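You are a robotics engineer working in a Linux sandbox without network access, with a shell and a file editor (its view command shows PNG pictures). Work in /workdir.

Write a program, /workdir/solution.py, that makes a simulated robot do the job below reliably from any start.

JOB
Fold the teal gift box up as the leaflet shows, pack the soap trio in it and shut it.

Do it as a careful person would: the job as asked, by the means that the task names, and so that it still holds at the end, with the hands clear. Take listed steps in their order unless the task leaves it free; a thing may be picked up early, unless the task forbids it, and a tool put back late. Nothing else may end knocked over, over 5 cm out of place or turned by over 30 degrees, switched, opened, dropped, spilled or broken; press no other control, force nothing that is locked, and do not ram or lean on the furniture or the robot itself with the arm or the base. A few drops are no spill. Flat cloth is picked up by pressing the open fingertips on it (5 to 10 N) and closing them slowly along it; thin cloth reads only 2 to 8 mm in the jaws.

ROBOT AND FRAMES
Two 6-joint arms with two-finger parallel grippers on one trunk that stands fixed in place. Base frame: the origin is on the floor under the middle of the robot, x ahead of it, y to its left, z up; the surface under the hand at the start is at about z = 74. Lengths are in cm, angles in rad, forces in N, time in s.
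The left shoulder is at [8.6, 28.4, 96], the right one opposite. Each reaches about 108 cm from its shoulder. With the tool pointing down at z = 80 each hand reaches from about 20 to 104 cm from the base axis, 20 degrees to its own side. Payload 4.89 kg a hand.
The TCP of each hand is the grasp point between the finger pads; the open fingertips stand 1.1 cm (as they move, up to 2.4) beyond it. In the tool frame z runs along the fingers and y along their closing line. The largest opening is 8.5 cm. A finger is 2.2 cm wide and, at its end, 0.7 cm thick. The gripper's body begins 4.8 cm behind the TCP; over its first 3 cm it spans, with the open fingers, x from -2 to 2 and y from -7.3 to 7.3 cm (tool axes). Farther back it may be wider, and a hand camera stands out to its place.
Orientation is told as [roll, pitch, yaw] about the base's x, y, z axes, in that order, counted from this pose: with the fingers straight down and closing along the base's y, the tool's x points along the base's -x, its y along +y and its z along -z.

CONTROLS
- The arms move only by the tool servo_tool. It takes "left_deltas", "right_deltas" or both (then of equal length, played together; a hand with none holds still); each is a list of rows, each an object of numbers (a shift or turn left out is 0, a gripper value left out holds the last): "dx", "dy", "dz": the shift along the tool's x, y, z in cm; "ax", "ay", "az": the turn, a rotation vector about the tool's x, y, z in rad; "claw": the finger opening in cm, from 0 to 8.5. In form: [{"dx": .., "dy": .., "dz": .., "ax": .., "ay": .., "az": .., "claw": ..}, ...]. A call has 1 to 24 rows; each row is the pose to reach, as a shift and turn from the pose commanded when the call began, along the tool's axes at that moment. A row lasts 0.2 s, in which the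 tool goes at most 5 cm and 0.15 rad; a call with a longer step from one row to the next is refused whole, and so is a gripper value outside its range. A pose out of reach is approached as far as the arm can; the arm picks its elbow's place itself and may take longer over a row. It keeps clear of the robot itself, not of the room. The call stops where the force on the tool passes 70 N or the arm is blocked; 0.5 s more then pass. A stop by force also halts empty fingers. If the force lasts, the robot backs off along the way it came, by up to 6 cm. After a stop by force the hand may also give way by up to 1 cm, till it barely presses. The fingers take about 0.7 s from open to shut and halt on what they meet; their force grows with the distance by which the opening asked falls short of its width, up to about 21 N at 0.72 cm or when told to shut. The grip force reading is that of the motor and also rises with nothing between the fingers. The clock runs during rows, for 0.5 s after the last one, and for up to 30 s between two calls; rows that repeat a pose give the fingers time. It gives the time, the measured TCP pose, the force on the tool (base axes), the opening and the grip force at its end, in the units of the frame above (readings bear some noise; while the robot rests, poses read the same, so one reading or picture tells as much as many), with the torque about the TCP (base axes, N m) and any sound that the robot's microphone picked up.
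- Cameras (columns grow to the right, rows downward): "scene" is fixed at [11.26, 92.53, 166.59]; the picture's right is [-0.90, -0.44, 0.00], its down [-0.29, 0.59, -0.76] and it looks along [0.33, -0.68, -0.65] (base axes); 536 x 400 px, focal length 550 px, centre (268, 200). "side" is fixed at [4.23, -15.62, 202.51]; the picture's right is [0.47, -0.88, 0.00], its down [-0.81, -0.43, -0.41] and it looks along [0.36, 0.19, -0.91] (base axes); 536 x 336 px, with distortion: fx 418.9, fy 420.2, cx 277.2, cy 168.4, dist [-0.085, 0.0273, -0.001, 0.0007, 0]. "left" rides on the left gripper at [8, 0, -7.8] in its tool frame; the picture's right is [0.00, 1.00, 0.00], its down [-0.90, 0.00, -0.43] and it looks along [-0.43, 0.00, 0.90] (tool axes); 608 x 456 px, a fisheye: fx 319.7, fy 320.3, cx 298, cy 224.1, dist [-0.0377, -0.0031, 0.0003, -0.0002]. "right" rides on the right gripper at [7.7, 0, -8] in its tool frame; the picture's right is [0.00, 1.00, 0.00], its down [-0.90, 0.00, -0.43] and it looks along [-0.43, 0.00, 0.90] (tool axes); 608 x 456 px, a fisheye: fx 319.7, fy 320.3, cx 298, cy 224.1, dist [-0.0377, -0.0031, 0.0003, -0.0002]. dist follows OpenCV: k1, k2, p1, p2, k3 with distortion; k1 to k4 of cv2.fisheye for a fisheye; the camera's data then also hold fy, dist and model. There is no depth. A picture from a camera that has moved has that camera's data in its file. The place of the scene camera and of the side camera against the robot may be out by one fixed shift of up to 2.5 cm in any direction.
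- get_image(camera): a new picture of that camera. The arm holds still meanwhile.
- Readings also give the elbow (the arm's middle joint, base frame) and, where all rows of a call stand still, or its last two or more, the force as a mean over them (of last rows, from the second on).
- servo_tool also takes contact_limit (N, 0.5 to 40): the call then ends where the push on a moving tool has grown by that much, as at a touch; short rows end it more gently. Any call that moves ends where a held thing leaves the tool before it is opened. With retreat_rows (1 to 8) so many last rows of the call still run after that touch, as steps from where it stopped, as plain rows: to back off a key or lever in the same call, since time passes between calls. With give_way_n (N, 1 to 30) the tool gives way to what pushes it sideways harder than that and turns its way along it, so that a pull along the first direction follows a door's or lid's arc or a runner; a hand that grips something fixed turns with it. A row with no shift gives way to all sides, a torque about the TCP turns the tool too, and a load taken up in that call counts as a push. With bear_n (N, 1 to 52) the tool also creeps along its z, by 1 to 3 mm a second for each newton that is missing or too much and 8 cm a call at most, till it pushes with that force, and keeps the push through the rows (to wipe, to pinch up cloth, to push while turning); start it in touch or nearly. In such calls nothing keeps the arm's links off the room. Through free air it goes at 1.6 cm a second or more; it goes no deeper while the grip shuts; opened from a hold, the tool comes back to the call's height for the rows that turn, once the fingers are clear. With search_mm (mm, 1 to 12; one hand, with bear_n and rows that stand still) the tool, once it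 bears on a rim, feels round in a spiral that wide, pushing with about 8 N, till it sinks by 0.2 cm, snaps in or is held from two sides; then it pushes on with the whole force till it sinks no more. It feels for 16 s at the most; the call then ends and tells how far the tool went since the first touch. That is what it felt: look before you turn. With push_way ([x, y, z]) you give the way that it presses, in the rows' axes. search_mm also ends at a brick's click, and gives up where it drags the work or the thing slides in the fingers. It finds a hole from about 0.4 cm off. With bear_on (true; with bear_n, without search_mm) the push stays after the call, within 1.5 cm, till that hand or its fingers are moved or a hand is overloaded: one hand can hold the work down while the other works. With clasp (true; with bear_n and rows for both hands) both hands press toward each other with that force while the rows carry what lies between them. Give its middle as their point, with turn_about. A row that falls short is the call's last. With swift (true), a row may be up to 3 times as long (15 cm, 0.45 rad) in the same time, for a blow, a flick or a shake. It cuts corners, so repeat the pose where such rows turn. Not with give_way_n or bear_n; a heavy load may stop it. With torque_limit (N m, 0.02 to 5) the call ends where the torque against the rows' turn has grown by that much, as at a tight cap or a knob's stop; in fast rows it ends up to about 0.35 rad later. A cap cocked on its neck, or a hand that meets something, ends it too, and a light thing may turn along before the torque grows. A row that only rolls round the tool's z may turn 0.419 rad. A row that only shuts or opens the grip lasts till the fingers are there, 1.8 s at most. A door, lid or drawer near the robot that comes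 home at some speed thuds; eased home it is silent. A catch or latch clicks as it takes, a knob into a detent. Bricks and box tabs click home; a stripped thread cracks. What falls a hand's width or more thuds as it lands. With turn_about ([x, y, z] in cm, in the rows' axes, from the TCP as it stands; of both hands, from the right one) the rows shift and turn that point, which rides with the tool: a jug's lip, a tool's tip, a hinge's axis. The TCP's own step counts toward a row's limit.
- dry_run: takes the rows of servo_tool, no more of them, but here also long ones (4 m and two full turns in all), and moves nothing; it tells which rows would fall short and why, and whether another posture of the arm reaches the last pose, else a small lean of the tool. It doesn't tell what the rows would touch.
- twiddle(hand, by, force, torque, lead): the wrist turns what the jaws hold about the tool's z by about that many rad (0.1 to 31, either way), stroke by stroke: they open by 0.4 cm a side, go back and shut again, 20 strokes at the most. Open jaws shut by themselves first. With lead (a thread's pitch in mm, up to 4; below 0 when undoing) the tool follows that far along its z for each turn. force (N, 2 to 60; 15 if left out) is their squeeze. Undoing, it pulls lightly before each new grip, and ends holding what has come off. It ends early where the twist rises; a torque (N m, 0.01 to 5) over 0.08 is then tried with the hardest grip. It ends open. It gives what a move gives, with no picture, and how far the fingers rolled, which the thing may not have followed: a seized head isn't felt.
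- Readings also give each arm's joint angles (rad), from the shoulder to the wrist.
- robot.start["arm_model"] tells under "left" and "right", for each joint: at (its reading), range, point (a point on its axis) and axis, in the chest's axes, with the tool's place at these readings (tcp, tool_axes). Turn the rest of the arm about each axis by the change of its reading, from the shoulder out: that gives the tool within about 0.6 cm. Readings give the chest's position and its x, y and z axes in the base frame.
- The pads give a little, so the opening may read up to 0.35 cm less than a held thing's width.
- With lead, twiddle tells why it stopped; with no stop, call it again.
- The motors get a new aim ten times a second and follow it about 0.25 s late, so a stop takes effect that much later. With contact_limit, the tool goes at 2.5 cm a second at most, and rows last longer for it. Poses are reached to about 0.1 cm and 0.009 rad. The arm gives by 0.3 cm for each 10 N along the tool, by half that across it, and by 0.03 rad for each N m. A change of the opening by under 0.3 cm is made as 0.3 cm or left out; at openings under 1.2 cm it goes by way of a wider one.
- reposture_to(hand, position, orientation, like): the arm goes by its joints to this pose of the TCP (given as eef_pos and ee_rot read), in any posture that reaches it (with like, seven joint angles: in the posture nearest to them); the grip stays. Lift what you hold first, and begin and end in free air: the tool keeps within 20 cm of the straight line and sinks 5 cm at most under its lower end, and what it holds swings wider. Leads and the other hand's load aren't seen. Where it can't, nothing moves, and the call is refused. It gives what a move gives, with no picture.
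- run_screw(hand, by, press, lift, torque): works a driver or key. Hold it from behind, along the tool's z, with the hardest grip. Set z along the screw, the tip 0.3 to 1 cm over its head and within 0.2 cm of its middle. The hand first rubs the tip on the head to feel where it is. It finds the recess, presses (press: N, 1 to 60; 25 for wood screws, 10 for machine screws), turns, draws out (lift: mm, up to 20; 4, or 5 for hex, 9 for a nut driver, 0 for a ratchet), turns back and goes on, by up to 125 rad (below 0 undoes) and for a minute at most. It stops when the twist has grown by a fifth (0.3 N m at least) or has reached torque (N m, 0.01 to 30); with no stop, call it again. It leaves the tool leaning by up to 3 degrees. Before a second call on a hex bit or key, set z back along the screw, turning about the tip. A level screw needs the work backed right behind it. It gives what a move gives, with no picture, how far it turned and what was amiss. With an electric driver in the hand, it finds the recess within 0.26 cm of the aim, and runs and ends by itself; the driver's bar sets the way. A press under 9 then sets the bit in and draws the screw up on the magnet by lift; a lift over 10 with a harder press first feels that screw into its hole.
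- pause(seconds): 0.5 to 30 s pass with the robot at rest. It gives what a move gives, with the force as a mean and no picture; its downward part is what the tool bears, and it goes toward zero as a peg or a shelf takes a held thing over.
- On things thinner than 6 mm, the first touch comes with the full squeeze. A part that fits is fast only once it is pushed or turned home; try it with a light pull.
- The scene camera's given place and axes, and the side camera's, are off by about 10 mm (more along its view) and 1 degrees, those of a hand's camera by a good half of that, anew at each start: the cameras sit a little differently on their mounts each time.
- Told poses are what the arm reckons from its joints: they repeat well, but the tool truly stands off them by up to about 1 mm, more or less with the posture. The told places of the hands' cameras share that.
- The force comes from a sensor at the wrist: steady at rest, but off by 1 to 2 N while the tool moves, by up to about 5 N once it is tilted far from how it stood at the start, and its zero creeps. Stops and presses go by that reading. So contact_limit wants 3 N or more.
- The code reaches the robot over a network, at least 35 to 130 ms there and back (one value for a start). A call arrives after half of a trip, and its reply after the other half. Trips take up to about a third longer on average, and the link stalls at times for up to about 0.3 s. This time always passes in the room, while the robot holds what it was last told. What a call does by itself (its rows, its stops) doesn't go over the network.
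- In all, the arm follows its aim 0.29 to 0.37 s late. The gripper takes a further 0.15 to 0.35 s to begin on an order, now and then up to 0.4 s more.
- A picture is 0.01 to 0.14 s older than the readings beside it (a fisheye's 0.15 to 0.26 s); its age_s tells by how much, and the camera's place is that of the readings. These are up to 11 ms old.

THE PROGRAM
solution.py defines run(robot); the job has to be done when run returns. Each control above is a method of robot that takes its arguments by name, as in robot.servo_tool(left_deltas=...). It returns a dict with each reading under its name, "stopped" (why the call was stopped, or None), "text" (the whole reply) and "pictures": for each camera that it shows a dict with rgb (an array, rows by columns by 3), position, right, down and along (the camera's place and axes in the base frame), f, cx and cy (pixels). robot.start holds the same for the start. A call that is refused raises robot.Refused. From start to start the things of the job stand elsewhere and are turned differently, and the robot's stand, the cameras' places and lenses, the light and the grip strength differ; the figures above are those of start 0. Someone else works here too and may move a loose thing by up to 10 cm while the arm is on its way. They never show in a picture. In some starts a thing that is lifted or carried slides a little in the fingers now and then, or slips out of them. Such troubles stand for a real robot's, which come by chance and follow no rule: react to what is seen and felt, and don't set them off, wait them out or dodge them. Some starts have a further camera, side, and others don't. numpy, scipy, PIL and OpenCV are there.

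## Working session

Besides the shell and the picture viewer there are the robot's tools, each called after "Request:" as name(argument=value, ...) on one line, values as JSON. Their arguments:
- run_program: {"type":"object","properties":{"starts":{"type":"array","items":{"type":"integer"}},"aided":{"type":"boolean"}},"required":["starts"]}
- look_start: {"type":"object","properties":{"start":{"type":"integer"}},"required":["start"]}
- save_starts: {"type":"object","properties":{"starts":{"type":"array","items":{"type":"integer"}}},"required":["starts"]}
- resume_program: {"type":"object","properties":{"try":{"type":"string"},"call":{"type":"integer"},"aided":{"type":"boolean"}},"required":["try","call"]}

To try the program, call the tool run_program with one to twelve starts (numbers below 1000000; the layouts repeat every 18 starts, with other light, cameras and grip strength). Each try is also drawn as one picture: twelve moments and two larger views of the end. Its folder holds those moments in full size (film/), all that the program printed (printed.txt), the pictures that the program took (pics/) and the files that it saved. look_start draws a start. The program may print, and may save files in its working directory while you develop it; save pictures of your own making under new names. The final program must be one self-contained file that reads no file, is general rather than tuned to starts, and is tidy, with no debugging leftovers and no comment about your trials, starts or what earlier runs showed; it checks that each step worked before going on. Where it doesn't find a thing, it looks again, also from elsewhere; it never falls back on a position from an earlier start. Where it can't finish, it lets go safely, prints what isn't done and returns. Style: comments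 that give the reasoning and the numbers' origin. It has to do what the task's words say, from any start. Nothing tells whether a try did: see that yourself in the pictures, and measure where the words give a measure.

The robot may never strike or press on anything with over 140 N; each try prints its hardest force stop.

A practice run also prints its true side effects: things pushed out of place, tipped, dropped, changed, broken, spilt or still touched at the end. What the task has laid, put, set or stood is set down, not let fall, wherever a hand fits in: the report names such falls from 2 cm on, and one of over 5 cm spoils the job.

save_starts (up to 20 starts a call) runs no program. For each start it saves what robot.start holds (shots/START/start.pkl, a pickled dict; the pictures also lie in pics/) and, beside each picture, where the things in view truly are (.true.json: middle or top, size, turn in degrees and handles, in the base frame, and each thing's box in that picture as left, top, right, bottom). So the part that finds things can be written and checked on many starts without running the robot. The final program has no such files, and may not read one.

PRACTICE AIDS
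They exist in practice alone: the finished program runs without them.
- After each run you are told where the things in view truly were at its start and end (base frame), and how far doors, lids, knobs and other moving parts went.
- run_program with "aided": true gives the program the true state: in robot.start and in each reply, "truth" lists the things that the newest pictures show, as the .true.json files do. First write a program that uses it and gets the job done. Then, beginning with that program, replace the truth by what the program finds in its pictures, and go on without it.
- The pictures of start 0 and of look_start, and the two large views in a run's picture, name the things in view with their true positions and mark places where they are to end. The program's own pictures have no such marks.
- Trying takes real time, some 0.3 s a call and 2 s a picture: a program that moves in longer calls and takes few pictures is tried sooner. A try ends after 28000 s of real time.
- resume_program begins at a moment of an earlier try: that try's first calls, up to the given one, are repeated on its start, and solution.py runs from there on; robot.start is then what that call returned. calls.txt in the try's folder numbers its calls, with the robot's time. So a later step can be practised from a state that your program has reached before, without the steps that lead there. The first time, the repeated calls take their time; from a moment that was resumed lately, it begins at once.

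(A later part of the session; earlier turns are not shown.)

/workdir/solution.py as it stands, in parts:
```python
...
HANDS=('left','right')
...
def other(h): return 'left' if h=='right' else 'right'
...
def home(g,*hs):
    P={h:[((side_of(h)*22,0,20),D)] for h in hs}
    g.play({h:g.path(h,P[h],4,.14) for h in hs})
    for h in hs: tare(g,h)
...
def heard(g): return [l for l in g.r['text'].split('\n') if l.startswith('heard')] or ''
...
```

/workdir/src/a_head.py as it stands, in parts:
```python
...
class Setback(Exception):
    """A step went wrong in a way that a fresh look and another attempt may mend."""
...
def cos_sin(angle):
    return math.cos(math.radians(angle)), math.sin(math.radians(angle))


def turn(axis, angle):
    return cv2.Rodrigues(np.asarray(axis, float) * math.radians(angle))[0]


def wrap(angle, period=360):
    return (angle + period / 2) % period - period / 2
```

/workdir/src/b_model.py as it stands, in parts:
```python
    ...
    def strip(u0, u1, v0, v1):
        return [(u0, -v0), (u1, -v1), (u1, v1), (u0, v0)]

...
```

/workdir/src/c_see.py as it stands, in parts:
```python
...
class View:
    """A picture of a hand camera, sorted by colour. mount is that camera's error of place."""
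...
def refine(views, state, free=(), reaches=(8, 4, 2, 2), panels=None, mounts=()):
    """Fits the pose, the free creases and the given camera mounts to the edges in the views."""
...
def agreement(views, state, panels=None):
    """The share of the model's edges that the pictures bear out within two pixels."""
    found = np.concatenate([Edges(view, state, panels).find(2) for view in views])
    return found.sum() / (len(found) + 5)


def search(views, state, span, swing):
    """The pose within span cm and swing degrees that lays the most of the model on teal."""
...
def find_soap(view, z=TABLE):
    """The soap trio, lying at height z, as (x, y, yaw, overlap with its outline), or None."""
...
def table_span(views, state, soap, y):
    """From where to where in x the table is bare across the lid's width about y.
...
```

```bash
cd /workdir && grep -h "STOP" runs/*/log.txt | sed -E 's/row [0-9]+/row N/' | cut -c1-260 | sort | uniq -c | sort -rn | head -12; cat runs/055_start1/log.txt | cut -c1-170 | head -50; grep -n "do_\|hold\|leave" runs/054_start1/solution.py | tail -12 | cut -c1-260;  grep -n "do_\|hold\|leave" runs/055_start1/solution.py | tail -4 | cut -c1-260
```

```text
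      3    STOP stopped in row N (left hand): the held thing left the tool; the commanded pose is now the measured one
[3] LOOK resume: ([41.0, 4.1, 74.1], -86.0, 0) F=90 RFe=90 LBe=90 RBe=90 Lo=90 Lt=95 Li=86 Ro=90 Rt=90 Ri=89 lid=-7 Lw=101 Rw=101 tuck=56
[6] fold 0 w=5.04 (array([-0.01,  8.14, 17.77]), array([0.3, 0.2, 0.4])) B=89 LBe=90 RBe=90 Lo=90 Lt=95 Li=86 Ro=90 Rt=90 Ri=89 lid=-6 Lw=101 Rw=101 tuck=59
      box [ 0.  -0.   0.1] 0
[8] fold 1 w=4.36 (array([-0.01,  5.99, 17.06]), array([-1.4,  0.1,  1.8])) B=90 LBe=90 RBe=90 Lo=90 Lt=95 Li=86 Ro=90 Rt=90 Ri=89 lid=2 Lw=101 Rw=101 tuck=82
      box [ 0.  -0.   0.1] 0
[10] fold 2 w=3.84 (array([ 0.04,  5.26, 16.56]), array([ 0.1, -0. ,  3.1])) B=90 LBe=90 RBe=90 Lo=90 Lt=95 Li=86 Ro=90 Rt=90 Ri=89 lid=4 Lw=101 Rw=101 tuck=97
      box [ 0.  -0.   0.1] 0
[12] fold 3 w=3.48 (array([ 0.04,  4.56, 16.45]), array([ 0.2, -0.5,  3.7])) F=90 B=90 LBe=90 RBe=90 Lo=90 Lt=95 Li=86 Rt=90 Ri=89 lid=7 Lw=101 Rw=101 tuck=110
      box [ 0.  -0.   0.1] 0
[14] carry 0 w=3.44 (array([ 0.05,  2.83, 16.14]), array([-1.2, -0.5,  3.8])) F=90 B=90 LBe=90 RBe=90 Lt=95 Li=86 Ro=90 Rt=90 Ri=89 lid=16 Lw=101 Rw=101 tuck=109
      box [ 0.  -0.   0.1] 0
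[16] carry 1 w=3.4 (array([ 0.04,  1.05, 15.5 ]), array([ 0. , -0.8,  3.6])) F=90 B=91 RBe=90 Lo=90 Lt=95 Li=86 Ro=90 Rt=90 Ri=89 lid=22 Lw=101 Rw=101 tuck=110
      box [ 0.  -0.   0.1] 0
[18] carry 2 w=3.44 (array([ 0.05, -0.61, 14.5 ]), array([-1.3,  0.1,  3.3])) F=90 B=92 RBe=90 Lo=90 Lt=95 Li=86 Ro=90 Rt=90 Ri=89 lid=32 Lw=101 Rw=101 tuck=112
      box [ 0.  -0.   0.1] 0
[20] carry 3 w=3.48 (array([ 0.03, -2.11, 13.31]), array([-1.5,  0.6,  2.3])) F=90 B=92 RBe=90 Lo=90 Lt=95 Li=86 Ro=90 Rt=90 Ri=89 lid=42 Lw=101 Rw=101 tuck=111
      box [ 0.  -0.   0.1] 0
[22] carry 4 w=3.48 (array([ 0.01, -3.14, 12.15]), array([-1.9,  0.9,  3. ])) F=90 B=92 RBe=90 Lo=90 Lt=95 Li=86 Ro=90 Rt=90 Ri=89 lid=50 Lw=101 Rw=101 tuck=110
      box [0.  0.1 0.1] 0
[24] carry 5 w=3.48 (array([ 0.01, -3.84, 11.03]), array([-1. , -0.3,  3.5])) F=90 B=91 RBe=90 Lo=90 Lt=95 Li=86 Ro=90 Rt=90 Ri=89 lid=57 Lw=101 Rw=101 tuck=109
      box [-0.1  0.2  0.1] 0
[26] carry 6 w=3.48 (array([ 0.04, -4.46,  9.93]), array([-1.3,  0.7,  2.9])) F=90 B=91 RBe=90 Lo=90 Lt=95 Li=86 Ro=90 Rt=90 Ri=89 lid=64 Lw=101 Rw=101 tuck=106
      box [0.  0.2 0.1] 0
[28] carry 7 w=3.48 (array([-0.01, -4.84,  8.87]), array([-2. ,  1.2,  2.8])) F=90 B=91 RBe=90 Lo=90 Lt=95 Li=86 Ro=90 Rt=90 Ri=89 lid=70 Lw=101 Rw=101 tuck=103
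      box [-0.1  0.4  0.1] 0
[30] press 0 w=4.28 (array([ 0.05, -4.85,  9.27]), array([-0.8,  1.1,  1.3])) F=90 B=91 RBe=90 Lo=90 Lt=95 Li=86 Ro=90 Rt=90 Ri=89 lid=72 Lw=101 Rw=101 tuck=102
      box [-0.1  0.3  0.1] 0
[32] press 1 w=5.72 (array([ 0.04, -5.09,  9.47]), array([-1.6,  0.8,  2.6])) F=90 B=91 RBe=90 Lo=90 Lt=95 Li=86 Ro=90 Rt=90 Ri=89 lid=74 Lw=101 Rw=101 tuck=101
      box [-0.1  0.2  0.1] 0
[34] press 2 w=5.68 (array([ 0.04, -5.19,  8.91]), array([-1.8, -0.5,  3.6])) F=90 B=91 RBe=90 Lo=90 Lt=95 Li=86 Ro=90 Rt=90 Ri=89 lid=79 Lw=101 Rw=101 tuck=99
      box [-0.1  0.2  0.1] 0
[36] press 3 w=5.68 (array([ 0.02, -5.25,  8.34]), array([-0.6, -0.6,  3.5])) F=90 B=91 RBe=90 Lo=90 Lt=95 Li=86 Ro=90 Rt=90 Ri=89 lid=83 Lw=101 Rw=101 tuck=96
      box [-0.1  0.2  0.1] 0
[38] press 4 w=5.68 (array([ 0.01, -5.26,  7.9 ]), array([-0.6, -1. ,  3.7])) F=90 B=91 RBe=90 Lo=90 Lt=95 Li=86 Ro=90 Rt=90 Ri=89 lid=86 Lw=101 Rw=101 tuck=93
      box [-0.1  0.2  0.1] 0
[40] press 5 w=5.68 (array([ 0.01, -5.3 ,  7.56]), array([-1.3, -0.9,  3.7])) F=89 B=91 RBe=90 Lo=90 Lt=95 Li=86 Ro=90 Rt=90 Ri=89 lid=89 Lw=101 Rw=101 tuck=91
      box [-0.1  0.2  0.1] 0
[42] press 6 w=5.68 (array([ 0.03, -5.26,  7.32]), array([-1. , -0.2,  3. ])) F=89 B=91 RBe=90 Lo=90 Lt=95 Li=86 Ro=90 Rt=90 Ri=89 lid=91 Lw=101 Rw=101 tuck=89
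      box [-0.1  0.2  0.1] 0
[45] off 0 w=5.68 (array([ 0.05, -5.32,  7.75]), array([-1.1, -0. ,  0.5])) F=89 B=91 RBe=90 Lo=90 Lt=94 Li=86 Ro=90 Rt=90 Ri=89 lid=91 Lw=101 Rw=101 tuck=88
      box [-0.1  0.2  0.1] 0
[47] off 1 w=5.68 (array([ 0.02, -5.3 ,  9.2 ]), array([-1.5, -0.5,  0.2])) F=89 B=91 RBe=90 Lo=90 Lt=94 Li=86 Ro=90 Rt=90 Ri=89 lid=91 Lw=101 Rw=101 tuck=88
      box [-0.1  0.2  0.1] 0
[49] off 2 w=5.68 (array([ 0.04, -5.3 , 15.21]), array([-1.3, -0.6,  0.2])) F=89 B=91 RBe=90 Lo=90 Lt=94 Li=86 Ro=90 Rt=90 Ri=89 lid=91 Lw=101 Rw=101 tuck=88
      box [-0.1  0.2  0.1] 0
[54] LOOK : ([41.2, 4.2, 74.1], -87.0, 0) F=89 B=91 RBe=90 Lo=90 Lt=94 Li=86 Ro=90 Rt=90 Ri=89 lid=91 Lw=101 Rw=101 tuck=88
712:def do_side(g,h,cam='side',dbg=True):
718:            peek(g,'%s %d w=%s %s hold %.2f'%(tag,k,g.r[h+'_width'],c,g.meas(o)[0][0]),h,cam)
734:def do_side(g,h,cam='side',dbg=True):
741:            peek(g,'%s %d w=%s %s hold %.2f'%(tag,k,g.r[h+'_width'],c,g.meas(o)[0][0]),h,cam)
779:def wall_hold(g,h,n=20,v=-3.2,z=3.3):
783:    bear(g,h,[j(z-.3,1,0)]*5,n,-Z); g.show('pinch hold',[h])
784:def wall_leave(g,h):
800:def do_twist(g,h,ph):
809:def do_wing(g,h,ph):
817:    lid_back(g,'left'); wall_leave(g,'right')
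820:    wall_hold(g,'left'); do_twist(g,'right',ph); ph=g.T['lid']['now']
821:    do_wing(g,'right',ph); wall_leave(g,'left'); wall_hold(g,'right'); do_wing(g,'left',ph); wall_leave(g,'right')
800:def do_twist(g,h,ph):
809:def do_wing(g,h,ph):
819:def do_shut(g,h,ph):
833:    do_shut(g,'right',-7)
```

```bash
cd /workdir/src && cat > d_arms.py <<'EOF'
# ---------------------------------------------------------------------------------------------
# Moving. A way is (TCP position, tool axes, opening); the last two may be left out. Ways are
# written for the right hand, and the left hand plays their mirror image, so +u is the own side.

DOWN = np.column_stack([-V, -U, -Z])    # fingers down, closing along u, camera toward the front
ACROSS = turn(Z, 90) @ DOWN             # fingers down, closing along v, camera to the own side
HALF_FINGER = 1.1                       # half a finger's width
GIVE = vec(0.015, 0.015, 0.03)          # cm by which the arm yields per N, in tool axes


def lean(camera, angle, toward):
    """The tool leaning by an angle. Directions count from the front (0) to the own side (90)."""
    c, s = cos_sin(toward)
    return turn(vec(c, s, 0), angle) @ turn(Z, camera) @ DOWN


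def tip_length(opening):
    """How far the fingertips stand beyond the TCP: the links swing on a 5.7 cm radius."""
    return math.sqrt(5.7 ** 2 - (opening / 2 - 0.7) ** 2) - 3.297


def tips_at(point, R, opening=0):
    """The way that puts the middle between the fingertips at a point."""
    return vec(*point) - R[:, 2] * tip_length(opening), R, opening


def tip_corners(R, opening=0):
    """The fingertips' corners, from the TCP: the pad's edge, its back and the end of the bevel."""
    return np.array([(x, s * (opening / 2 + y), tip_length(opening) - z)
                     for x in (-HALF_FINGER, HALF_FINGER) for s in (-1, 1)
                     for y, z in ((0, 0), (0.4, 0.03), (1.2, 0.76))]) @ R.T


def foremost(R, direction, opening=0):
    """The spot of the fingertips that first meets a surface lying in that direction."""
    corners = tip_corners(R, opening)
    depth = corners @ direction
    return corners[depth > depth.max() - 0.02].mean(0)


HOME = (vec(22, -3, 23), lean(0, 12, 90), 0)    # clear of the upright lid, with the box in view


class Hand:
    def __init__(self, rig, name):
        self.rig, self.name = rig, name
        self.tare()

    def read(self, key):
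        return self.rig.reply[f'{self.name}_{key}']

    def measured(self):
        tool = Rotation.from_euler('xyz', self.read('ee_rot')).as_matrix() @ np.diag([-1, 1, -1])
        return vec(*self.read('eef_pos')), tool

    def tare(self):
        """In free air: zeroes the force and takes the measured pose as the commanded one."""
        self.zero, self.commanded = vec(*self.read('contact_force')), self.measured()

    def resync(self):
        """After a call that chose its own end: the commanded pose lies ahead by the arm's give."""
        p, R = self.measured()
        self.commanded = p - R @ (GIVE * ((self.read('contact_force') - self.zero) @ R)), R

    @property
    def axes(self):
        return self.rig.axes * (SIDE[self.name], 1, 1)

    def to_base(self, p, R):
        return self.rig.origin + self.axes @ p, self.axes @ R * (1, SIDE[self.name], 1)

    def to_own(self, p, R):
        return (p - self.rig.origin) @ self.axes, self.axes.T @ R * (1, SIDE[self.name], 1)

    @property
    def aim(self):
        return self.to_own(*self.commanded)

    @property
    def position(self):
        return self.to_own(*self.measured())[0]

    @property
    def force(self):
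        return (self.read('contact_force') - self.zero) @ self.axes

    def rows(self, ways, step, swing):
        """Cuts ways into rows of at most step cm and swing rad, as (position, axes, opening)."""
        (p0, R0), rows = self.aim, []
        for way in ways:
            p, R, opening = (*way, None, None)[:3]
            p, R = vec(*p), R0 if R is None else R
            spin = Rotation.from_matrix(R @ R0.T).as_rotvec()
            count = math.ceil(max(np.linalg.norm(p - p0) / step, np.linalg.norm(spin) / swing, 0.1))
            rows += [(p0 + (p - p0) * f, cv2.Rodrigues(spin * f)[0] @ R0, opening)
                     for f in np.arange(1, count + 1) / count]
            p0, R0 = p, R
        return rows

    def go(self, *ways, **options):
        return self.rig.move({self: ways}, **options)

    def travel(self, *ways):
        """A quick move that ends in free air."""
        self.go(*ways, step=4)
        self.tare()

    def shift(self, offset, opening=None):
        p, R = self.aim
        return p + offset, R, opening

    def open(self, opening):
        self.go(*[self.shift(0, opening)] * 4)      # 0.8 s of rows, for the fingers to get there

    def bear(self, way, force, rows=4):
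        """Presses down at a way and keeps the push while the other hand works."""
        reading = np.clip(force + self.zero[2], 1, 52)
        self.go(*[way] * rows, bear_n=float(reading), bear_on=True,
                push_way=(-Z @ way[1] * (1, SIDE[self.name], 1)).tolist())


class Rig:
    """The two hands, and the frame in which their ways are given."""

    def __init__(self, robot):
        self.robot, self.reply, self.sounds = robot, robot.start, ''
        self.set_frame(0, 0, -90)
        self.hands = {name: Hand(self, name) for name in HANDS}

    def set_frame(self, x, y, yaw):
        self.origin, self.axes = vec(x, y, TABLE), turn(Z, yaw)

    def call(self, control, **arguments):
        self.reply = getattr(self.robot, control)(**arguments)
        self.sounds += ' '.join(re.findall(r'^heard.*', self.reply['text'], re.M))
        return self.reply

    def wait(self, seconds):
        self.call('pause', seconds=seconds)

    def move(self, ways, step=3.0, swing=0.14, **options):
        """Plays each hand's ways, together. Gives True if a touch (contact_limit) ended them."""
        rows = {hand: hand.rows(ways[hand], step, swing) for hand in ways}
        for _ in range(100):
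            count = min(24, max(map(len, rows.values())))
            if count == 0:
                break
            deltas, goal = {}, {}
            for hand in rows:
                part = rows[hand][:count] or [hand.shift(0)]
                part += part[-1:] * (count - len(part))
                deltas[f'{hand.name}_deltas'] = [self.delta(hand, *row) for row in part]
                goal[hand] = hand.to_base(*part[-1][:2])
            stopped = self.call('servo_tool', **deltas, **options)['stopped']
            for hand in rows:
                if stopped or 'bear_n' in options:
                    hand.resync()
                else:
                    hand.commanded = goal[hand]
            if stopped and 'left the tool' in stopped:
                # Card that slides off a fingertip ends a call, too. The move goes on from there;
                # who carries something checks the opening afterwards.
                done = int(re.search(r'row (\d+)', stopped).group(1)) - 1
                rows = {h: h.rows(r[done:], 1.01 * step, 1.01 * swing) for h, r in rows.items()}
            elif stopped and 'contact_limit' in options and 'changed' in stopped:
                return True
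            elif stopped:
                raise Setback(stopped)
            else:
                rows = {hand: rest[count:] for hand, rest in rows.items()}
        for hand in ways:
            if np.linalg.norm(hand.measured()[0] - hand.commanded[0]) > 2.5:
                raise Setback(f'the {hand.name} arm fell short of its pose')
        return False

    @staticmethod
    def delta(hand, p, R, opening):
        (p, R), (p0, R0) = hand.to_base(p, R), hand.commanded
        values = [*(p - p0) @ R0, *Rotation.from_matrix(R0.T @ R).as_rotvec()]
        row = dict(zip(('dx', 'dy', 'dz', 'ax', 'ay', 'az'), map(float, values)))
        return row if opening is None else {**row, 'claw': float(opening)}

    def travel(self, ways):
        self.move(ways, step=4)
        for hand in ways:
            hand.tare()


EOF
cat > e_moves.py <<'EOF'
# ---------------------------------------------------------------------------------------------
# The handgrips. All ways are in the box frame and follow from the blank's measures above.

def pin(hand, spot, R, force, opening=0):
    """Presses the fingertips on flat card, so that friction holds the box against the folding."""
    p = vec(*spot, CARD) - foremost(R, -Z, opening)
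    hand.travel((p + 7 * Z, R, opening))
    if hand.go((p + 0.6 * Z, R), (p + 0.6 * Z, R), step=1, contact_limit=6):
        raise Setback('something is in the way of the holding hand')
    hand.tare()
    hand.go((p + 0.05 * Z, R), step=0.3)
    hand.bear((p + 0.05 * Z, R), force)


def pin_side_flap(hand):
    """Holds the box by its still flat inner wall, well away from the ears and the lid."""
    pin(hand, (17.9, 0), lean(90, 20, 90), 40, opening=6)


def unpin(hand, height=8):
    hand.go(hand.shift(height * Z), step=2)
    hand.tare()


def jaws(u, z, opening, inward=0, told=None, v=-1.2):
    """Jaws closing along u with their tips' middle at (u, v, z), the tool leaning inward."""
    p, R, _ = tips_at((u, v, z), turn(V, -inward) @ DOWN, opening)
    return p, R, opening if told is None else told


WALL_U = 8.975      # the middle of a finished side wall, which is three cards (1 cm) thick


def hold_wall(hand, force, v, z):
    """Takes a finished side wall between the fingers and presses it on the table."""
    hand.travel(jaws(15, 14, 3, v=v - 2), jaws(WALL_U, 9, 3, v=v))
    if hand.go(jaws(WALL_U, z, 3, v=v), step=1, contact_limit=5):
        raise Setback('the fingers did not get astride the side wall')
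    hand.tare()
    hand.go(*[jaws(WALL_U, z, 1, told=0, v=v)] * 4)
    hand.bear(jaws(WALL_U, z - 0.35, 1, told=0, v=v), force, rows=5)


def leave_wall(hand):
    p, R = hand.position, hand.aim[1]
    hand.go(*[(p, R)] * 2, *[(p, R, 3)] * 3, ((*p[:2], 10), R), ((20, -5, 18), R, 0))
    hand.tare()


def scoop(hand, edge, inward, force, length, R):
    """Raises a flat flap by its cut edge, as with a fingernail; gives where that edge was.

    No finger gets under 2.8 mm card. So its upright side is pressed against the edge until the
    friction there outweighs the crease, and then goes up along the edge's arc about the crease."""
    toe = foremost(R, -Z) + HALF_FINGER * inward
    edge, table = vec(*edge, 0), None
    for _ in range(3):
        p = edge - 0.8 * inward - toe
        hand.go((p + 6 * Z, R, 0))
        hand.tare()
        if hand.go((p + 0.5 * Z, R), (p + 0.5 * Z, R), step=1, contact_limit=6):
            raise Setback('something is in the way of the scooping finger')
        hand.tare()
        if table is None:
            if not hand.go((p - 0.5 * Z, R), step=0.1, contact_limit=3):
                raise Setback('no table beside the edge')
            table = hand.position[2]
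        p[2] = table - 0.12     # a few N on the table, so that the finger cannot ride up the edge
        hand.go((p, R), (p + 0.7 * inward, R), step=0.3)
        p += 0.7 * inward
        for _ in range(8):
            push = -hand.force @ inward - 0.4 * max(hand.force[2], 0)   # less the table's friction
            if push > force - 2:
                break
            p += inward * np.clip((force - push) * 0.025, 0.06, 0.35)
            hand.go((p, R))
        touched = hand.position + toe
        p[2] = table
        hand.go(*[(p + length * ((1 - cos_sin(a)[0]) * inward + cos_sin(a)[1] * Z)
                   + min(0.1, 0.008 * a) * inward, R) for a in range(4, 45, 4)], step=0.5)
        if -hand.force @ inward > 2:    # the flap now leans on the finger
            return touched
        hand.go(hand.shift(2 * Z))
        force += 3
    raise Setback('the flap would not come up')


def bend_front_wall(worker, holder, now, top):
    # The holder's rubber pads, not its finger backs, must bear on the floor: they grip better.
    pin(holder, (0, 4), lean(100, 35, 100), 45)
    worker.rig.confirm(worker)
    worker.travel(((10, -13, 10), DOWN, 0))
    crease, R = FRONT_V, lean(0, 20, 90)    # leaning away from the holder
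    if now < 25:
        crease = scoop(worker, (2.7, FRONT_V - WALL), V, 20, WALL, DOWN)[1] + WALL
    else:
        worker.travel(tips_at((2.7, crease - 8, 1.5), R))
    toe = foremost(R, -Z) + HALF_FINGER * V

    def at(angle, radius=4.2, slack=0.0):
        c, s = cos_sin(angle)
        return vec(2.7, crease + slack - radius * c - 0.14 * s, 0.14 + radius * s - 0.14 * c) - toe, R

    ways = [at(70, 3.2, -0.6), at(90, 3.6), at(110, 4.0)] + [at(a) for a in np.linspace(125, top, 5)]
    worker.go(*ways, step=0.7)
    worker.rig.wait(10)
    worker.go(*ways[-2::-1], ((4, -12, 7), R), ((16, -10, 14), R), step=1.5)
    unpin(holder)


def raise_tuck(worker, holder):
    """Stands the tuck flap up: it is the only handle by which the lid can be lifted."""
    pin(holder, (1, 16), lean(80, 35, 80), 45)
    worker.rig.confirm(worker)
    worker.travel(((16, 22, 14), DOWN, 0))
    crease = scoop(worker, (2, END_V), -V, 20, END_V - TUCK_V, DOWN)[1] - (END_V - TUCK_V)
    worker.go(*[tips_at((2, crease + v + HALF_FINGER, 3.1), DOWN) for v in (1.8, -1.3)], step=0.7)
    worker.rig.wait(3)
    worker.go(((2, crease + 5, 7), DOWN), ((14, 22, 14), DOWN))
    unpin(holder, 9)


def bend_back_wall(worker, holder, top):
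    """Swings lid and back wall up by the tuck flap, then presses the wall on from behind."""
    rig, crease = worker.rig, vec(0, BACK_V, 0.14)

    def handle(angle, pull=0.25):
        # The tuck's crease moves on its arc, pulled a little outward to keep the lid straight.
        c, s = cos_sin(angle)
        R = turn(U, max(0, angle - 85) / 2) @ ACROSS
        return crease + (TUCK_V - BACK_V + pull) * vec(0, c, s) - 2.96 * R[:, 2], R

    def behind(angle, above=0.0):
        c, s = cos_sin(angle)
        R = lean(90, 28, 135)
        return crease + (3, 4.3 * c + 0.14 * s, 4.3 * s - 0.14 * c + above) - foremost(R, -Z), R, 0

    pin(holder, (3, -2), lean(0, 35, 80), 35)
    rig.confirm(worker)
    grip = vec(0, TUCK_V, 3.1)
    worker.travel((grip + (0, 0.4, 9), ACROSS, 8.5))
    if worker.go((grip + 0.4 * V, ACROSS), step=1, contact_limit=6):
        raise Setback('the fingers did not get astride the tuck flap')
    worker.go((grip + 0.2 * V, ACROSS, 6), (grip + 0.1 * V, ACROSS, 4), (grip, ACROSS, 2),
              *[(grip, ACROSS, 0)] * 3)
    worker.go(*[handle(a) for a in range(5, 86, 5)], step=1.5)
    rig.wait(3)
    # Near 50 degrees the crease is slack, so the holder can change over to the side flap, out of
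    # the lid's way.
    worker.go(*[handle(a, 0.1) for a in range(75, 44, -10)])
    unpin(holder, 7)
    holder.travel(((15, -2, 10),))
    pin_side_flap(holder)
    worker.go(*[handle(a) for a in range(50, 131, 5)], handle(135, 0), step=1.5)
    # Pulling farther would only bend the lid's crease. The wall itself is pressed from here on.
    unpin(holder, 6)
    holder.travel(((18, 6, 13), behind(0)[1], 0), (behind(135)[0] + (6, 5, 8),), behind(135, 1.5))
    holder.go(behind(133), step=0.5)
    for angle in np.linspace(140, top, 3):
        rig.move({holder: [behind(angle + 0.7 * (angle - 138))], worker: [handle(angle - 3, 0.1)]},
                 step=4.9)
    rig.wait(10)
    rig.move({holder: [behind(135)], worker: [handle(135, 0.1)]}, step=4.9)
    holder.travel(behind(135, 2), (behind(135)[0] + (8, 6, 9),), ((24, 4, 16),))
    worker.go(*[handle(a, 0.1) for a in range(130, 89, -10)])
    worker.open(8.5)
    worker.travel(worker.shift(7 * Z), worker.shift(vec(20, 0, 7)))


def bend_ear(hand, end, top):
    """Sweeps a fingertip round an ear's upright crease; end is -1 at the front, 1 at the back."""
    ways = []
    for angle in (-50, -20, 10, 40, 70, 100, 130, top):
        c, s = cos_sin(angle)
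        along, outside = vec(c, -end * s, 0), vec(s, end * c, 0)
        # At the back the tool leans away from the upright lid and its wing.
        toward = np.interp(angle, (0, 90, 170), (120, 75, 0))
        R = DOWN if end < 0 else lean(toward, np.interp(angle, (0, 90, 170), (42, 35, 25)), toward)
        radius = np.interp(angle, (0, 60, 120), (3.9, 3.6, 3.4))
        finger = HALF_FINGER * abs(R[:, 0] @ outside) + 1.2 * abs(R[:, 1] @ outside) + CARD / 2
        ways.append(tips_at(vec(EAR_U, 5.7 * end, 1.6) + radius * along + finger * outside, R))
    p, R, _ = ways[0]
    hand.travel((p - 9 * R[:, 2] + (2, 2 * end, 0), R, 0), (p + 0.7 * end * V, R))
    hand.go(*ways, step=1.2)
    hand.rig.wait(3)
    p, R, _ = ways[-1]
    p = p - (1.5, 2.2 * end, 0)
    hand.travel((p, R), (p - 8 * R[:, 2], R), (p - 8 * R[:, 2] + (13, 0, 1), R))


def nudge_front_wall(hand, angle):
    p = vec(3, FRONT_V - 0.14 - HALF_FINGER - 4.2 / math.tan(math.radians(angle)), 4.2)
    hand.travel(tips_at(p + (0, -4, 6), DOWN), tips_at(p - 4 * V, DOWN))
    hand.go(tips_at(p, DOWN), step=0.6)
    hand.travel(tips_at(p - 3 * V, DOWN), tips_at(p + (14, -3, 6), DOWN))


def nudge_back_wall(hand, angle):
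    R = lean(135, 40, 135)
    p = vec(6, BACK_V + 0.14 + 11 / math.tan(math.radians(angle)), 11) - foremost(R, -V)
    hand.travel((p + (13, 5, 2), R, 0), (p + 5 * V, R))
    hand.go((p, R), step=0.8)
    hand.travel((p + 3 * V, R), (p + (14, 3, 2), R))


def roll_side_wall(hand):
    """Stands a side wall up, rolls its inner half over the ears and presses the tabs home."""
    hand.travel(((24, 0, 14), ACROSS, 0))
    off = scoop(hand, (END_U, -0.3), -U, 14, 5.4, ACROSS)[0] - END_U + 0.15

    def middle(u, z, opening, inward=0, told=None):
        return jaws(u + off, z, opening, inward, told)

    def outer_tip(u, z, opening, inward=0, told=None):
        c, s = cos_sin(inward)
        return middle(u - opening / 2 * c, z - opening / 2 * s, opening, inward, told)

    def on_outer_wall(angle):
        c, s = cos_sin(angle)
        return middle(OUTER_U + 4.1 * c - 0.14 * s + 1.1, 0.2 + 4.1 * s + 0.14 * c, 2.2)

    def lifted(angle):
        c, s = cos_sin(angle)
        return middle(OUTER_U - 0.1 + WALL * c, 0.6 + WALL * s, 0.3, 15, 0)

    # Pushing the flap over bends its three creases by chance shares.
    hand.go(*[tips_at((u + off + HALF_FINGER, -1.5, z), ACROSS)
              for u, z in ((17.2, 3.6), (15.3, 5.9), (13, 7.7), (10, 8.4), (7.5, 8))], step=1)
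    hand.travel(*[tips_at((u, -1.5, z), ACROSS) for u, z in ((13.1, 10), (15.1, 13))],
                middle(13.8, 12.5, 7))
    # The narrow top strip needs a crease of its own. The jaws take the flap between them, lay the
    # outer wall back on the table, and the outer finger rolls the strip up round the inner one.
    hand.go(middle(13.8, 5.5, 7), middle(13.4, 5, 2.2), *map(on_outer_wall, (50, 35, 20, 8)),
            outer_tip(15.5, 0.15, 2.2), step=1)
    for way in (outer_tip(14.95, 0.1, 2.2), outer_tip(14.85, 0.33, 2.2, 6),
                outer_tip(14.6, 0.58, 2.2, 13), *[middle(13.85, 0.4, 0.3, 13, 0)] * 2):
        hand.go(way, step=0.15)
        if np.linalg.norm(hand.force) > 45:
            raise Setback('the top strip jammed')
    hand.rig.wait(5)
    hand.go(lifted(15), lifted(30), step=1)
    hand.open(4)
    hand.travel(hand.shift(-3 * hand.aim[1][:, 2]), middle(14, 10.5, 4), middle(21, 10, 5, -20),
                outer_tip(22, 3, 5, -35))
    # The leaning open jaws form a V: one finger stands the wall up, the other turns the inner
    # wall down, and then they close on both.
    hand.go(*[outer_tip(*way) for way in (
        (16, 3.2, 5, -35), (13, 3.5, 5, -35), (11, 3.7, 5, -35), (9.5, 3.8, 5, -35))], step=0.8)
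    for way in ((9.5, 3.8, 4.7, -17), (9.5, 3.6, 4.4), (9.5, 2, 3.6), (9.5, 1.6, 2.7),
                (9.5, 1.6, 1.7), (9.5, 1.6, 0.95, 0, 0)):
        hand.go(outer_tip(*way), step=0.8)
        if np.linalg.norm(hand.force) > 45:
            raise Setback('the inner wall jammed')
    hand.open(3)
    hand.travel(hand.shift(6 * Z), middle(8.8, 7.5, 0))
    hand.go(middle(8.8, 5.8, 0), step=0.8)
    hand.go(middle(8.8, 4.9, 0), step=0.15)     # 0.7 cm into the wall's top: about 20 N
    hand.travel(middle(8.8, 9, 0))


def on_lid(lid, u, along, inside=0.0):
    """A point by the lid, which stands at an angle (0 upright, 90 shut) on the back wall."""
    c, s = cos_sin(lid)
    return vec(u, BACK_V - along * s - inside * c, WALL + 0.14 + along * c - inside * s)


LID = TUCK_V - LID_V


def open_lid(hand, top):
    """Bends the lid back, so that the gripper fits over the floor with the soap."""
    def at(lid, clear=0.0):
        return tips_at(on_lid(lid, 5, 12.5, 0.14) - (1.2 + clear) * V, DOWN)

    hand.travel(((9, -1, 20), DOWN, 0), at(0, 2))
    hand.go(*map(at, np.linspace(0, top, 6)), step=1.5)
    hand.rig.wait(3)
    hand.travel(at(top / 2, 1), at(top / 2, 4), ((22, 0, 22), DOWN))


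def bend_tuck(hand, lid, tuck, top):
    """Grips the tuck flap from above and turns it about its crease, the lid leaning back."""
    def at(lid, tuck, opening=0):
        c, s = cos_sin(tuck)
        return tips_at(on_lid(lid, 2, LID + 1.2 * c, 1.2 * s), turn(U, lid + tuck) @ ACROSS, opening)

    def path(*corners):
        return [at(*p) for a, b in zip(corners, corners[1:]) for p in np.linspace(a, b, 7)[1:]]

    p, R, _ = at(lid, tuck, 7)
    hand.travel((p - 7 * R[:, 2], R, 7), (p, R))
    hand.go(at(lid, tuck, 3), *[at(lid, tuck)] * 4)
    hand.go(*path((lid, tuck), (-45, max(tuck, 40)), (-48, 80), (-48, top)), step=1.5)
    hand.rig.wait(5)
    # The lid is left about upright, where its wings can be reached from the sides.
    hand.go(*path((-48, top), (-10, 80)), at(12, 62), at(-5, 70), step=1.5)
    hand.go(*[at(-5, 70, 5)] * 3)
    hand.travel(hand.shift(-7 * hand.aim[1][:, 2]), ((16, 0, 26), ACROSS))


def bend_wing(hand, lid, gap):
    """Sweeps a wing from behind round its crease, till it is gap cm from the lid's inside."""
    R = turn(U, lid) @ lean(0, 60, 90)
    ways = [tips_at(on_lid(lid, u, 5.3, inside), R) for u, inside in (
        (16, -4), (11.4, -3.5), (11.4, -1), (10.9, 2), (8.3, 3.8), (5.9, 3.5), (5.1, 2), (5, gap))]
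    hand.travel((ways[0][0] - 6 * R[:, 2] + 4 * Z, R, 0), *ways[:2])
    hand.go(*ways[2:], step=1.2)
    hand.rig.wait(5)
    p = tips_at(on_lid(lid, 5, 5.3, 6.7), R)[0]
    hand.travel((p, R), (p - 10 * R[:, 2], R))


def shut_lid(hand, lid):
    """Takes lid and tuck between the open jaws, bends the tuck in and carries both home."""
    def at(lid, tuck, tilt=0.0, wider=0.0, from_tuck=False, sink=0.0):
        # One fingertip lies on the lid and one on the tuck, each 2.8 cm from their crease.
        c, s = cos_sin(tuck)
        back = on_lid(lid, 0, LID - 2.8, -0.14)
        front = on_lid(lid, 0, LID + 2.8 * c + 0.14 * s, 2.8 * s - 0.14 * c)
        line = back - front
        opening = np.linalg.norm(line) + wider
        pitch = turn(U, math.degrees(math.atan2(line[2], line[1])) + tilt)
        half = pitch @ V * opening / 2
        return tips_at((front + half if from_tuck else back - half) - sink * Z, pitch @ ACROSS, opening)

    p, R, opening = at(lid, 60, 20, from_tuck=True)
    hand.travel((p + (8, 0, 8), ACROSS, opening), (p + (0, 2, 5), R), (p + (0, 0.7, 2), R))
    # At 112 degrees the tuck's edge passes inside the front wall as the lid comes down.
    for way in ((p, R), at(lid + 7, 85, 8, from_tuck=True, sink=0.15),
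                at(lid + 10, 100, sink=0.15), at(lid + 13, 112, sink=0.15)):
        hand.go(way, step=1)
    hand.go(*[at(a, 112, sink=0.15) for a in (15, 25, 35, 45, 53, 60, 66, 72) if a > lid + 13], step=0.7)
    # The front finger swings clear of the front wall, and the other presses the lid home.
    hand.go(at(75, 105, -20, 0.6), at(78, 105, -40, 2),
            *[at(a, 105, 37.5 - a, 2) for a in (82, 86, 89, 91, 93)], step=0.5)
    hand.rig.wait(6)
    hand.go(hand.shift(0.5 * Z), hand.shift(2 * Z), step=0.5)
    hand.travel(hand.shift(8 * Z))


EOF
cat > f_job.py <<'EOF'
# ---------------------------------------------------------------------------------------------
# The job

class Job(Rig):
    def __init__(self, robot):
        super().__init__(robot)
        self.left, self.right = self.hands['left'], self.hands['right']
        self.mounts = {name: np.zeros(6) for name in HANDS}
        self.box = {**dict.fromkeys(NAMES[1:], 0.0), 'x': 55.0, 'y': 10.0, 'yaw': -90.0}
        self.soap, self.views, self.span = None, [], None

    # Looking

    def picture(self, hand):
        self.wait(0.5)      # a fisheye's picture is up to 0.26 s old
        picture = self.call('get_image', camera=hand.name)['pictures'][hand.name]
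        return View(hand.name, picture, self.mounts[hand.name])

    def pictures(self, way):
        self.travel({self.left: [way], self.right: [way]})
        return [self.picture(self.left), self.picture(self.right)]

    def box_frame(self):
        self.set_frame(*[self.box[k] for k in POSE])

    def survey(self):
        """Finds the flat blank from above, over one stretch of the table after the other."""
        for x in (38, 62, 80, 50):
            for y in (0, None):
                self.set_frame(*((x, y) if y is not None else (self.box['x'], self.box['y'] / 2)), -90)
                self.views = self.pictures(((22, 0, 32), DOWN, 0))
                self.box = search(self.views, {**self.box, 'x': x + 10, 'y': 10}, 50, 180)
                if agreement(self.views, refine(self.views, self.box, reaches=(16, 8))) < 0.15:
                    break
            else:
                self.box = refine(self.views, self.box, reaches=(16, 8, 4, 2, 2),
                                  mounts=list(self.mounts.values()))
                if agreement(self.views, self.box) > 0.75:
                    self.note_soap()
                    self.span = table_span(self.views, self.box, self.soap, 0)
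                    return
        raise Setback('the flat box is not to be seen')

    def note_soap(self):
        seen = [s for s in map(find_soap, self.views) if s]
        self.soap = max(seen, key=lambda s: s[3], default=None)

    def calibrate(self):
        """Views of the flat blank with the hands turned three ways tell the cameras' errors."""
        self.box_frame()
        views = [view for way in (((16, 6, 20), ACROSS, 0), ((12, -2, 16), lean(45, 25, 80), 0), HOME)
                 for view in self.pictures(way)]
        self.box = refine(views, search(views, self.box, 12, 30), reaches=(16, 8, 4, 2, 2),
                          mounts=list(self.mounts.values()))
        return agreement(views, self.box) > 0.85

    def look(self, expected={}):
        """Looks at the box from both sides; expected holds the angles that a step aimed at."""
        self.views = self.pictures(HOME)
        self.box = estimate(self.views, self.box, expected)
        self.box_frame()
        self.note_soap()

    def confirm(self, hand):
        """With the box pinned, the free hand checks that it still lies where it was seen."""
        view = self.picture(hand)
        box = refine([view], self.box, reaches=(4, 2, 2))
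        if agreement([view], box) < 0.4:
            raise Setback('the box has been moved')
        self.box = box
        self.box_frame()

    # Making room

    def slide(self, x, y, tolerance=1.0):
        """Drags the flat parts with a fingertip of each hand till the lid points straight ahead."""
        spots = [vec(*s, 0) for s in ((-12, 0), (12, 0), (-17, -2), (17, -2))]
        if self.box['back'] < 10 and self.box['tuck'] < 10 and self.box['front'] < 10:
            spots += [vec(*s, 0) for s in ((0, -3), (0, 20), (-5, 16), (5, 16))]
        for _ in range(8):
            here, yaw = vec(self.box['x'], self.box['y'], 0), self.box['yaw']
            way, spin = vec(x, y, 0) - here, wrap(-90 - yaw)
            if abs(way[0]) < tolerance and abs(way[1]) < 2 and abs(spin) < 3:
                return
            # The card lags behind the fingertips by about a sixth of their way.
            way, spin = 1.12 * way, np.clip(1.12 * spin, -45, 45)
            pairs = [(a, b) for a in spots for b in spots if 22 < np.linalg.norm(a - b) < 30]
            across = turn(Z, yaw + spin / 2)[1]     # side by side, the arms keep out of each other's way
            pair = max(pairs, key=lambda p: across @ (p[0] - p[1]) / np.linalg.norm(p[0] - p[1]))
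            self.set_frame(*here[:2], -90)

            def at(hand, share, height):
                spot = pair[hand is self.right]
                p = turn(Z, yaw + share * spin) @ spot + share * way + (CARD + height) * Z
                return tips_at(p @ hand.axes, DOWN)

            def both(*stations):
                return {hand: [at(hand, *s) for s in stations] for hand in (self.left, self.right)}

            self.travel(both((0, 10)))
            self.move(both((0, 0.6), (0, 0.6)), step=1, contact_limit=6)
            for hand in self.hands.values():
                hand.tare()
            self.move(both(*[(0, 0)] * 4), bear_n=8)
            count = int(max(abs(spin) / 2.5, np.linalg.norm(way) / 0.8, 2))
            depth = np.mean([h.aim[0][2] - at(h, 0, 0)[0][2] for h in self.hands.values()])
            self.move(both(*[(k / count, depth) for k in range(1, count + 1)]), bear_n=8)
            self.travel({hand: [hand.shift(10 * Z)] for hand in self.hands.values()})
            self.box.update(zip(POSE, (*(here + way / 1.15)[:2], yaw + spin / 1.15)))
            self.set_frame(self.box['x'], self.box['y'], -90)
            self.views = self.pictures(HOME)
            self.box = estimate(self.views, self.box, {})
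            self.note_soap()
        raise Setback('the box would not slide to its working place')

    def place_for(self, in_front, behind):
        """Where the box has so much table in front of and behind its middle, and is in reach."""
        near, far = self.span
        # An upright hand reaches 92 cm from its arm's foot, and needs 31 cm to work freely. A box
        # that lies far off is moved toward the right arm, which does the work behind it.
        x = max(near + in_front, min(far - behind, 86 - behind, max(near + 17, 38)))
        return x, -np.clip(x - 52, 0, 10)

    def grip_soap(self, camera):
        """Takes the soap across its middle, the camera as near to a yaw as may be."""
        hand = self.right
        for _ in range(5):
            if not self.soap:
                raise Setback('the soap is not to be seen')
            x, y, yaw, _ = self.soap
            self.set_frame(x, y, camera + wrap(yaw - camera, 180))
            hand.travel(((0, 0, 15), ACROSS, 8.5))
            self.soap = find_soap(self.picture(hand))
            if not self.soap or self.soap[3] < 0.85 or math.dist(self.soap[:2], (x, y)) > 2:
                continue
            self.set_frame(*self.soap[:2], camera + wrap(self.soap[2] - camera, 180))
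            hand.travel(((0, 0, 7), ACROSS))
            if not hand.go(((0, 0, 3), ACROSS), step=1, contact_limit=4):
                hand.open(0)
                if abs(hand.read('width') - SOAP[1]) < 0.5:
                    hand.go(hand.shift(1.2 * Z), step=0.6)
                    return
                hand.open(8.5)
            hand.travel(hand.shift(12 * Z))
        raise Setback('the soap could not be gripped')

    def park_soap(self, x, y):
        """Sets the soap down to the right of the box's working place, out of the fingers' way."""
        hand = self.right
        self.grip_soap(180)
        self.set_frame(x + 3, y - 29.5, -90)
        hand.go(((0, 0, 4.2), DOWN), step=1.5, swing=0.08)
        hand.go(((0, 0, 2.7), DOWN), step=0.2, contact_limit=4)
        hand.open(8.5)
        hand.travel(hand.shift(12 * Z))
        self.soap = find_soap(self.picture(hand))

    def pack_soap(self):
        hand = self.right
        self.grip_soap(-90)
        self.box_frame()
        hand.go(((20, -0.6, 4.2), ACROSS), step=1.5, swing=0.08)
        hand.go(((18, -0.6, 9.7), ACROSS), ((0, -0.6, 9.7), ACROSS), step=2)
        hand.go(((0, -0.4, 4), ACROSS), step=1, contact_limit=5)
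        hand.go(((0, -0.4, 2.8), ACROSS), step=0.15, contact_limit=4)
        hand.go(*[(hand.position, ACROSS, 6.3)] * 4)
        hand.travel(hand.shift(8 * Z), ((12, -3, 20), ACROSS))

    # The leaflet's steps

    def prepare(self):
        self.survey()
        x, y = self.place_for(12.5, 31.5)
        self.park_soap(x, y)
        self.slide(x, y)
        self.calibrate()
        self.look()

    def front_wall(self):
        bend_front_wall(self.right, self.left, self.box['front'], 155)
        self.look({'front': 90})

    def tuck_handle(self):
        self.slide(*self.place_for(4.5, 31.5), tolerance=2)
        self.box_frame()
        raise_tuck(self.right, self.left)
        self.look({'tuck': 70})

    def back_wall(self):
        bend_back_wall(self.right, self.left, 152)
        self.look({'back': 88, 'lid': 0, 'tuck': 10})

    def ears(self, name):
        worker, holder = self.hands[name], self.hands[OTHER[name]]
        pin_side_flap(holder)
        self.confirm(worker)
        for end in (1, -1):
            bend_ear(worker, end, 160)
        unpin(holder)
        self.look({f'{name} back ear': 90, f'{name} front ear': 90, 'front': 86, 'back': 86})

    def square_walls(self):
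        nudge_front_wall(self.right, 89)
        nudge_back_wall(self.right, 88)
        self.look({'front': 88, 'back': 88})

    def side_wall(self, name):
        worker, holder = self.hands[name], self.hands[OTHER[name]]
        finished = self.box[f'{holder.name} inner'] > 60
        if finished:
            hold_wall(holder, 30, -1.2, 1)
        else:
            pin(holder, (3, -1), lean(40, 26, 70), 30)
        self.confirm(worker)
        roll_side_wall(worker)
        worker.travel(HOME)
        leave_wall(holder) if finished else unpin(holder, 9)
        self.look({f'{name} outer': 90, f'{name} top': 90, f'{name} inner': 90})

    def with_wall_held(self, name, action):
        worker, holder = self.hands[name], self.hands[OTHER[name]]
        hold_wall(holder, 20, -3.2, 3.3)
        self.confirm(worker)
        action(worker)
        worker.travel(HOME)
        leave_wall(holder)

    def lid_back(self):
        self.with_wall_held('right', lambda hand: open_lid(hand, -45))
        self.look({'lid': -20})

    def soap_in(self):
        self.pack_soap()
        self.look()

    def tuck(self):
        self.with_wall_held('right', lambda hand: bend_tuck(hand, self.box['lid'], self.box['tuck'], 120))
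        self.look({'lid': -5, 'tuck': 70})

    def wing(self, name):
        self.with_wall_held(name, lambda hand: bend_wing(hand, self.box['lid'], 0.2))
        self.look({f'{name} wing': 100, 'lid': -5, 'tuck': 62})

    def shut(self):
        shut_lid(self.right, self.box['lid'])
        self.look({'lid': 90, 'tuck': 90})

    def steps(self):
        return [('prepare', self.prepare), ('front', self.front_wall), ('handle', self.tuck_handle),
                ('back', self.back_wall), ('right ears', lambda: self.ears('right')),
                ('left ears', lambda: self.ears('left')), ('square', self.square_walls),
                ('right wall', lambda: self.side_wall('right')), ('left wall', lambda: self.side_wall('left')),
                ('lid back', self.lid_back), ('soap', self.soap_in), ('tuck', self.tuck),
                ('right wing', lambda: self.wing('right')), ('left wing', lambda: self.wing('left')),
                ('shut', self.shut)]


def estimate(views, state, expected):
    state = {**state, **expected}
    return refine(views, search(views, state, 12, 30), free=tuple(expected), reaches=(16, 8, 4, 2, 2))


EOF
cat > dev.py <<'EOF'
# ---- development wrapper (not part of the final program)
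import json, sys, traceback
np.set_printoptions(suppress=True,precision=2,linewidth=250)
def log(*a):
    with open('log.txt','a') as f: print(*a,file=f)
TN={'front':'front wall','back':'back wall','lid':'lid','tuck':'tuck flap'}
for _h in HANDS:
    TN.update({f'{_h} front ear':f'{_h} front ear',f'{_h} back ear':f'{_h} back ear',f'{_h} wing':f'{_h} lid wing',f'{_h} outer':f'{_h} outer wall',f'{_h} top':f'{_h} wall top',f'{_h} inner':f'{_h} inner wall'})
def short(k): return k if ' ' not in k else k[0].upper()+''.join(w[0] for w in k.split()[1:])
def fmt(s): return '(%.2f %.2f %.1f) '%(s['x'],s['y'],s['yaw'])+' '.join(f'{short(k)}={s[k]:.0f}' for k in NAMES[1:] if abs(s[k])>1.5)
class Dev(Job):
    def __init__(s,robot):
        s.n=0; s.T={}; s.new={}; s.npic=0; s.peek=False
        super().__init__(robot)
    def call(s,control,**a):
        r=super().call(control,**a); s.n+=1
        if control=='get_image':
            if 'truth' in r:
                tr=r['truth']; tr=tr['things'] if isinstance(tr,dict) else tr
                N={t['name'].replace('teal gift box ',''):t for t in tr}; s.T.update(N); s.new.update(N)
        elif control=='servo_tool':
            s.new={}
            f=sys._getframe(1)
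            while f.f_code.co_name in ('move','go','travel','open','bear','call'): f=f.f_back
            o=f'  [{s.n}] {f.f_code.co_name}:{f.f_lineno}'
            for h in s.hands.values():
                if h.name+'_deltas' in a: o+=f" {h.name[0]} p={h.position} F={h.force.round(1)} w={h.read('width')}"
            hd=re.findall(r'^heard.*',r['text'],re.M)
            log(o,hd or '',(r['stopped'] or '')[:90])
            if s.peek and 'truth' in r and 'contact_limit' not in a:
                q=s.robot.get_image(camera='side' if 'side' in s.robot.start['pictures'] or PEEK=='side' else 'scene'); s.n+=1
                tr=q['truth']; tr=tr['things'] if isinstance(tr,dict) else tr
                s.T.update({t['name'].replace('teal gift box ',''):t for t in tr}); log('        ',fmt(s.truth()))
        return r
    def truth(s):
        if 'teal gift box' not in s.T: return None
        b=s.T['teal gift box']; a=math.radians(b['yaw']); st=dict(s.box)
        loc={'front wall':(0,-5.63),'back wall':(0,5.65),'left outer wall':(-9.32,0),'right outer wall':(9.32,0),'teal gift box':(0,0)}
        P=[v for k,v in loc.items() if k in s.new]; Q=[s.new[k].get('pivot',s.new[k]['centre'])[:2] for k in loc if k in s.new]
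        o=b['centre'][:2]
        if len(P)>=3:
            P=np.array(P);Q=np.array(Q);p=P-P.mean(0);q=Q-Q.mean(0)
            a=math.atan2((p[:,0]*q[:,1]-p[:,1]*q[:,0]).sum(),(p*q).sum()); o=Q.mean(0)-turn(Z,math.degrees(a))[:2,:2]@P.mean(0)
        st.update(x=o[0],y=o[1],yaw=math.degrees(a))
        for k,n in TN.items():
            if n in s.T: st[k]=s.T[n]['now']
        return st
    def snap(s,tag,**k):
        with open('snap.jsonl','a') as f: print(json.dumps(dict(tag=tag,n=s.n,box=s.box,soap=s.soap,span=s.span,mounts={h:m.tolist() for h,m in s.mounts.items()},truth=s.truth(),tsoap=s.T.get('soap trio'),**k),default=float),file=f)
    def look(s,expected={}):
        before=dict(s.box)
        super().look(expected)
        t=s.truth(); so=s.T.get('soap trio')
        log(f'[{s.n}] t={s.reply["clock"]:.0f} SEEN ',fmt(s.box),'agree %.2f'%agreement(s.views,s.box),'soap',s.soap and np.array(s.soap))
        if t:
            log('      TRUTH ',fmt(t),'tilt',s.T['teal gift box']['tilt'],'soap',so and (so['centre'],so['yaw']))
            if USE_TRUTH: s.box=t; s.box_frame()
        s.snap('look',before=before,expected=expected)
    def confirm(s,hand):
        b=dict(s.box); super().confirm(hand); t=s.truth()
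        log(f'[{s.n}] confirm',fmt(s.box)[:22],'truth',t and fmt(t)[:22])
def run(robot):
    j=Dev(robot); steps=j.steps(); names=[n for n,_ in steps]; k=0
    if SNAP:
        j.box,j.soap,j.span=SNAP['box'],SNAP['soap'],SNAP['span']
        for h in HANDS: j.mounts[h][:]=SNAP['mounts'][h]
        j.box_frame(); k=names.index(FIRST)
    try:
        for n,f in steps[k:names.index(LAST)+1]:
            log('====',n); j.peek=n in PEEKS; j.snap('begin '+n); f()
            if n=='prepare': log('span',j.span,'mounts',j.mounts)
    except Exception as e:
        log(traceback.format_exc()[-900:]); print('FAILED',n,repr(e))
EOF
cd /workdir && cat > mk.py <<'EOF'
#!/usr/bin/env python3
# mk.py final | mk.py [key=value ...]  (truth=0/1 last=step peeks=a,b  from=TRY first=step)
import sys, json, glob, py_compile
a=dict(x.split('=',1) for x in sys.argv[1:] if '=' in x)
src=''.join(open(f).read() for f in sorted(glob.glob('/workdir/src/[a-z]_*.py')))
if 'final' in sys.argv: src=src.rstrip()+'\n'
else:
    snap=None
    if 'from' in a:
        S=[json.loads(l) for l in open(f"/workdir/runs/{a['from']}/snap.jsonl")]
        snap=[s for s in S if s['tag']=='begin '+a['first']][int(a.get('nth',0))]
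        L=open(f"/workdir/runs/{a['from']}/calls.txt").read().strip().split('\n')
        print('resume call',snap['n'],'of',len(L))
        snap.pop('tsoap',0)
    src+=f"USE_TRUTH={a.get('truth',0)}\nFIRST={a.get('first')!r}\nLAST={a.get('last','shut')!r}\nPEEKS={a.get('peeks','').split(',')!r}\nPEEK={a.get('cam','')!r}\nSNAP={snap!r}\n"+open('/workdir/src/dev.py').read()
open('/workdir/solution.py','w').write(src); py_compile.compile('/workdir/solution.py',doraise=True)
EOF
chmod +x mk.py && ./mk.py truth=1 && python3 -c "import solution"
```

```text
(no output)
```

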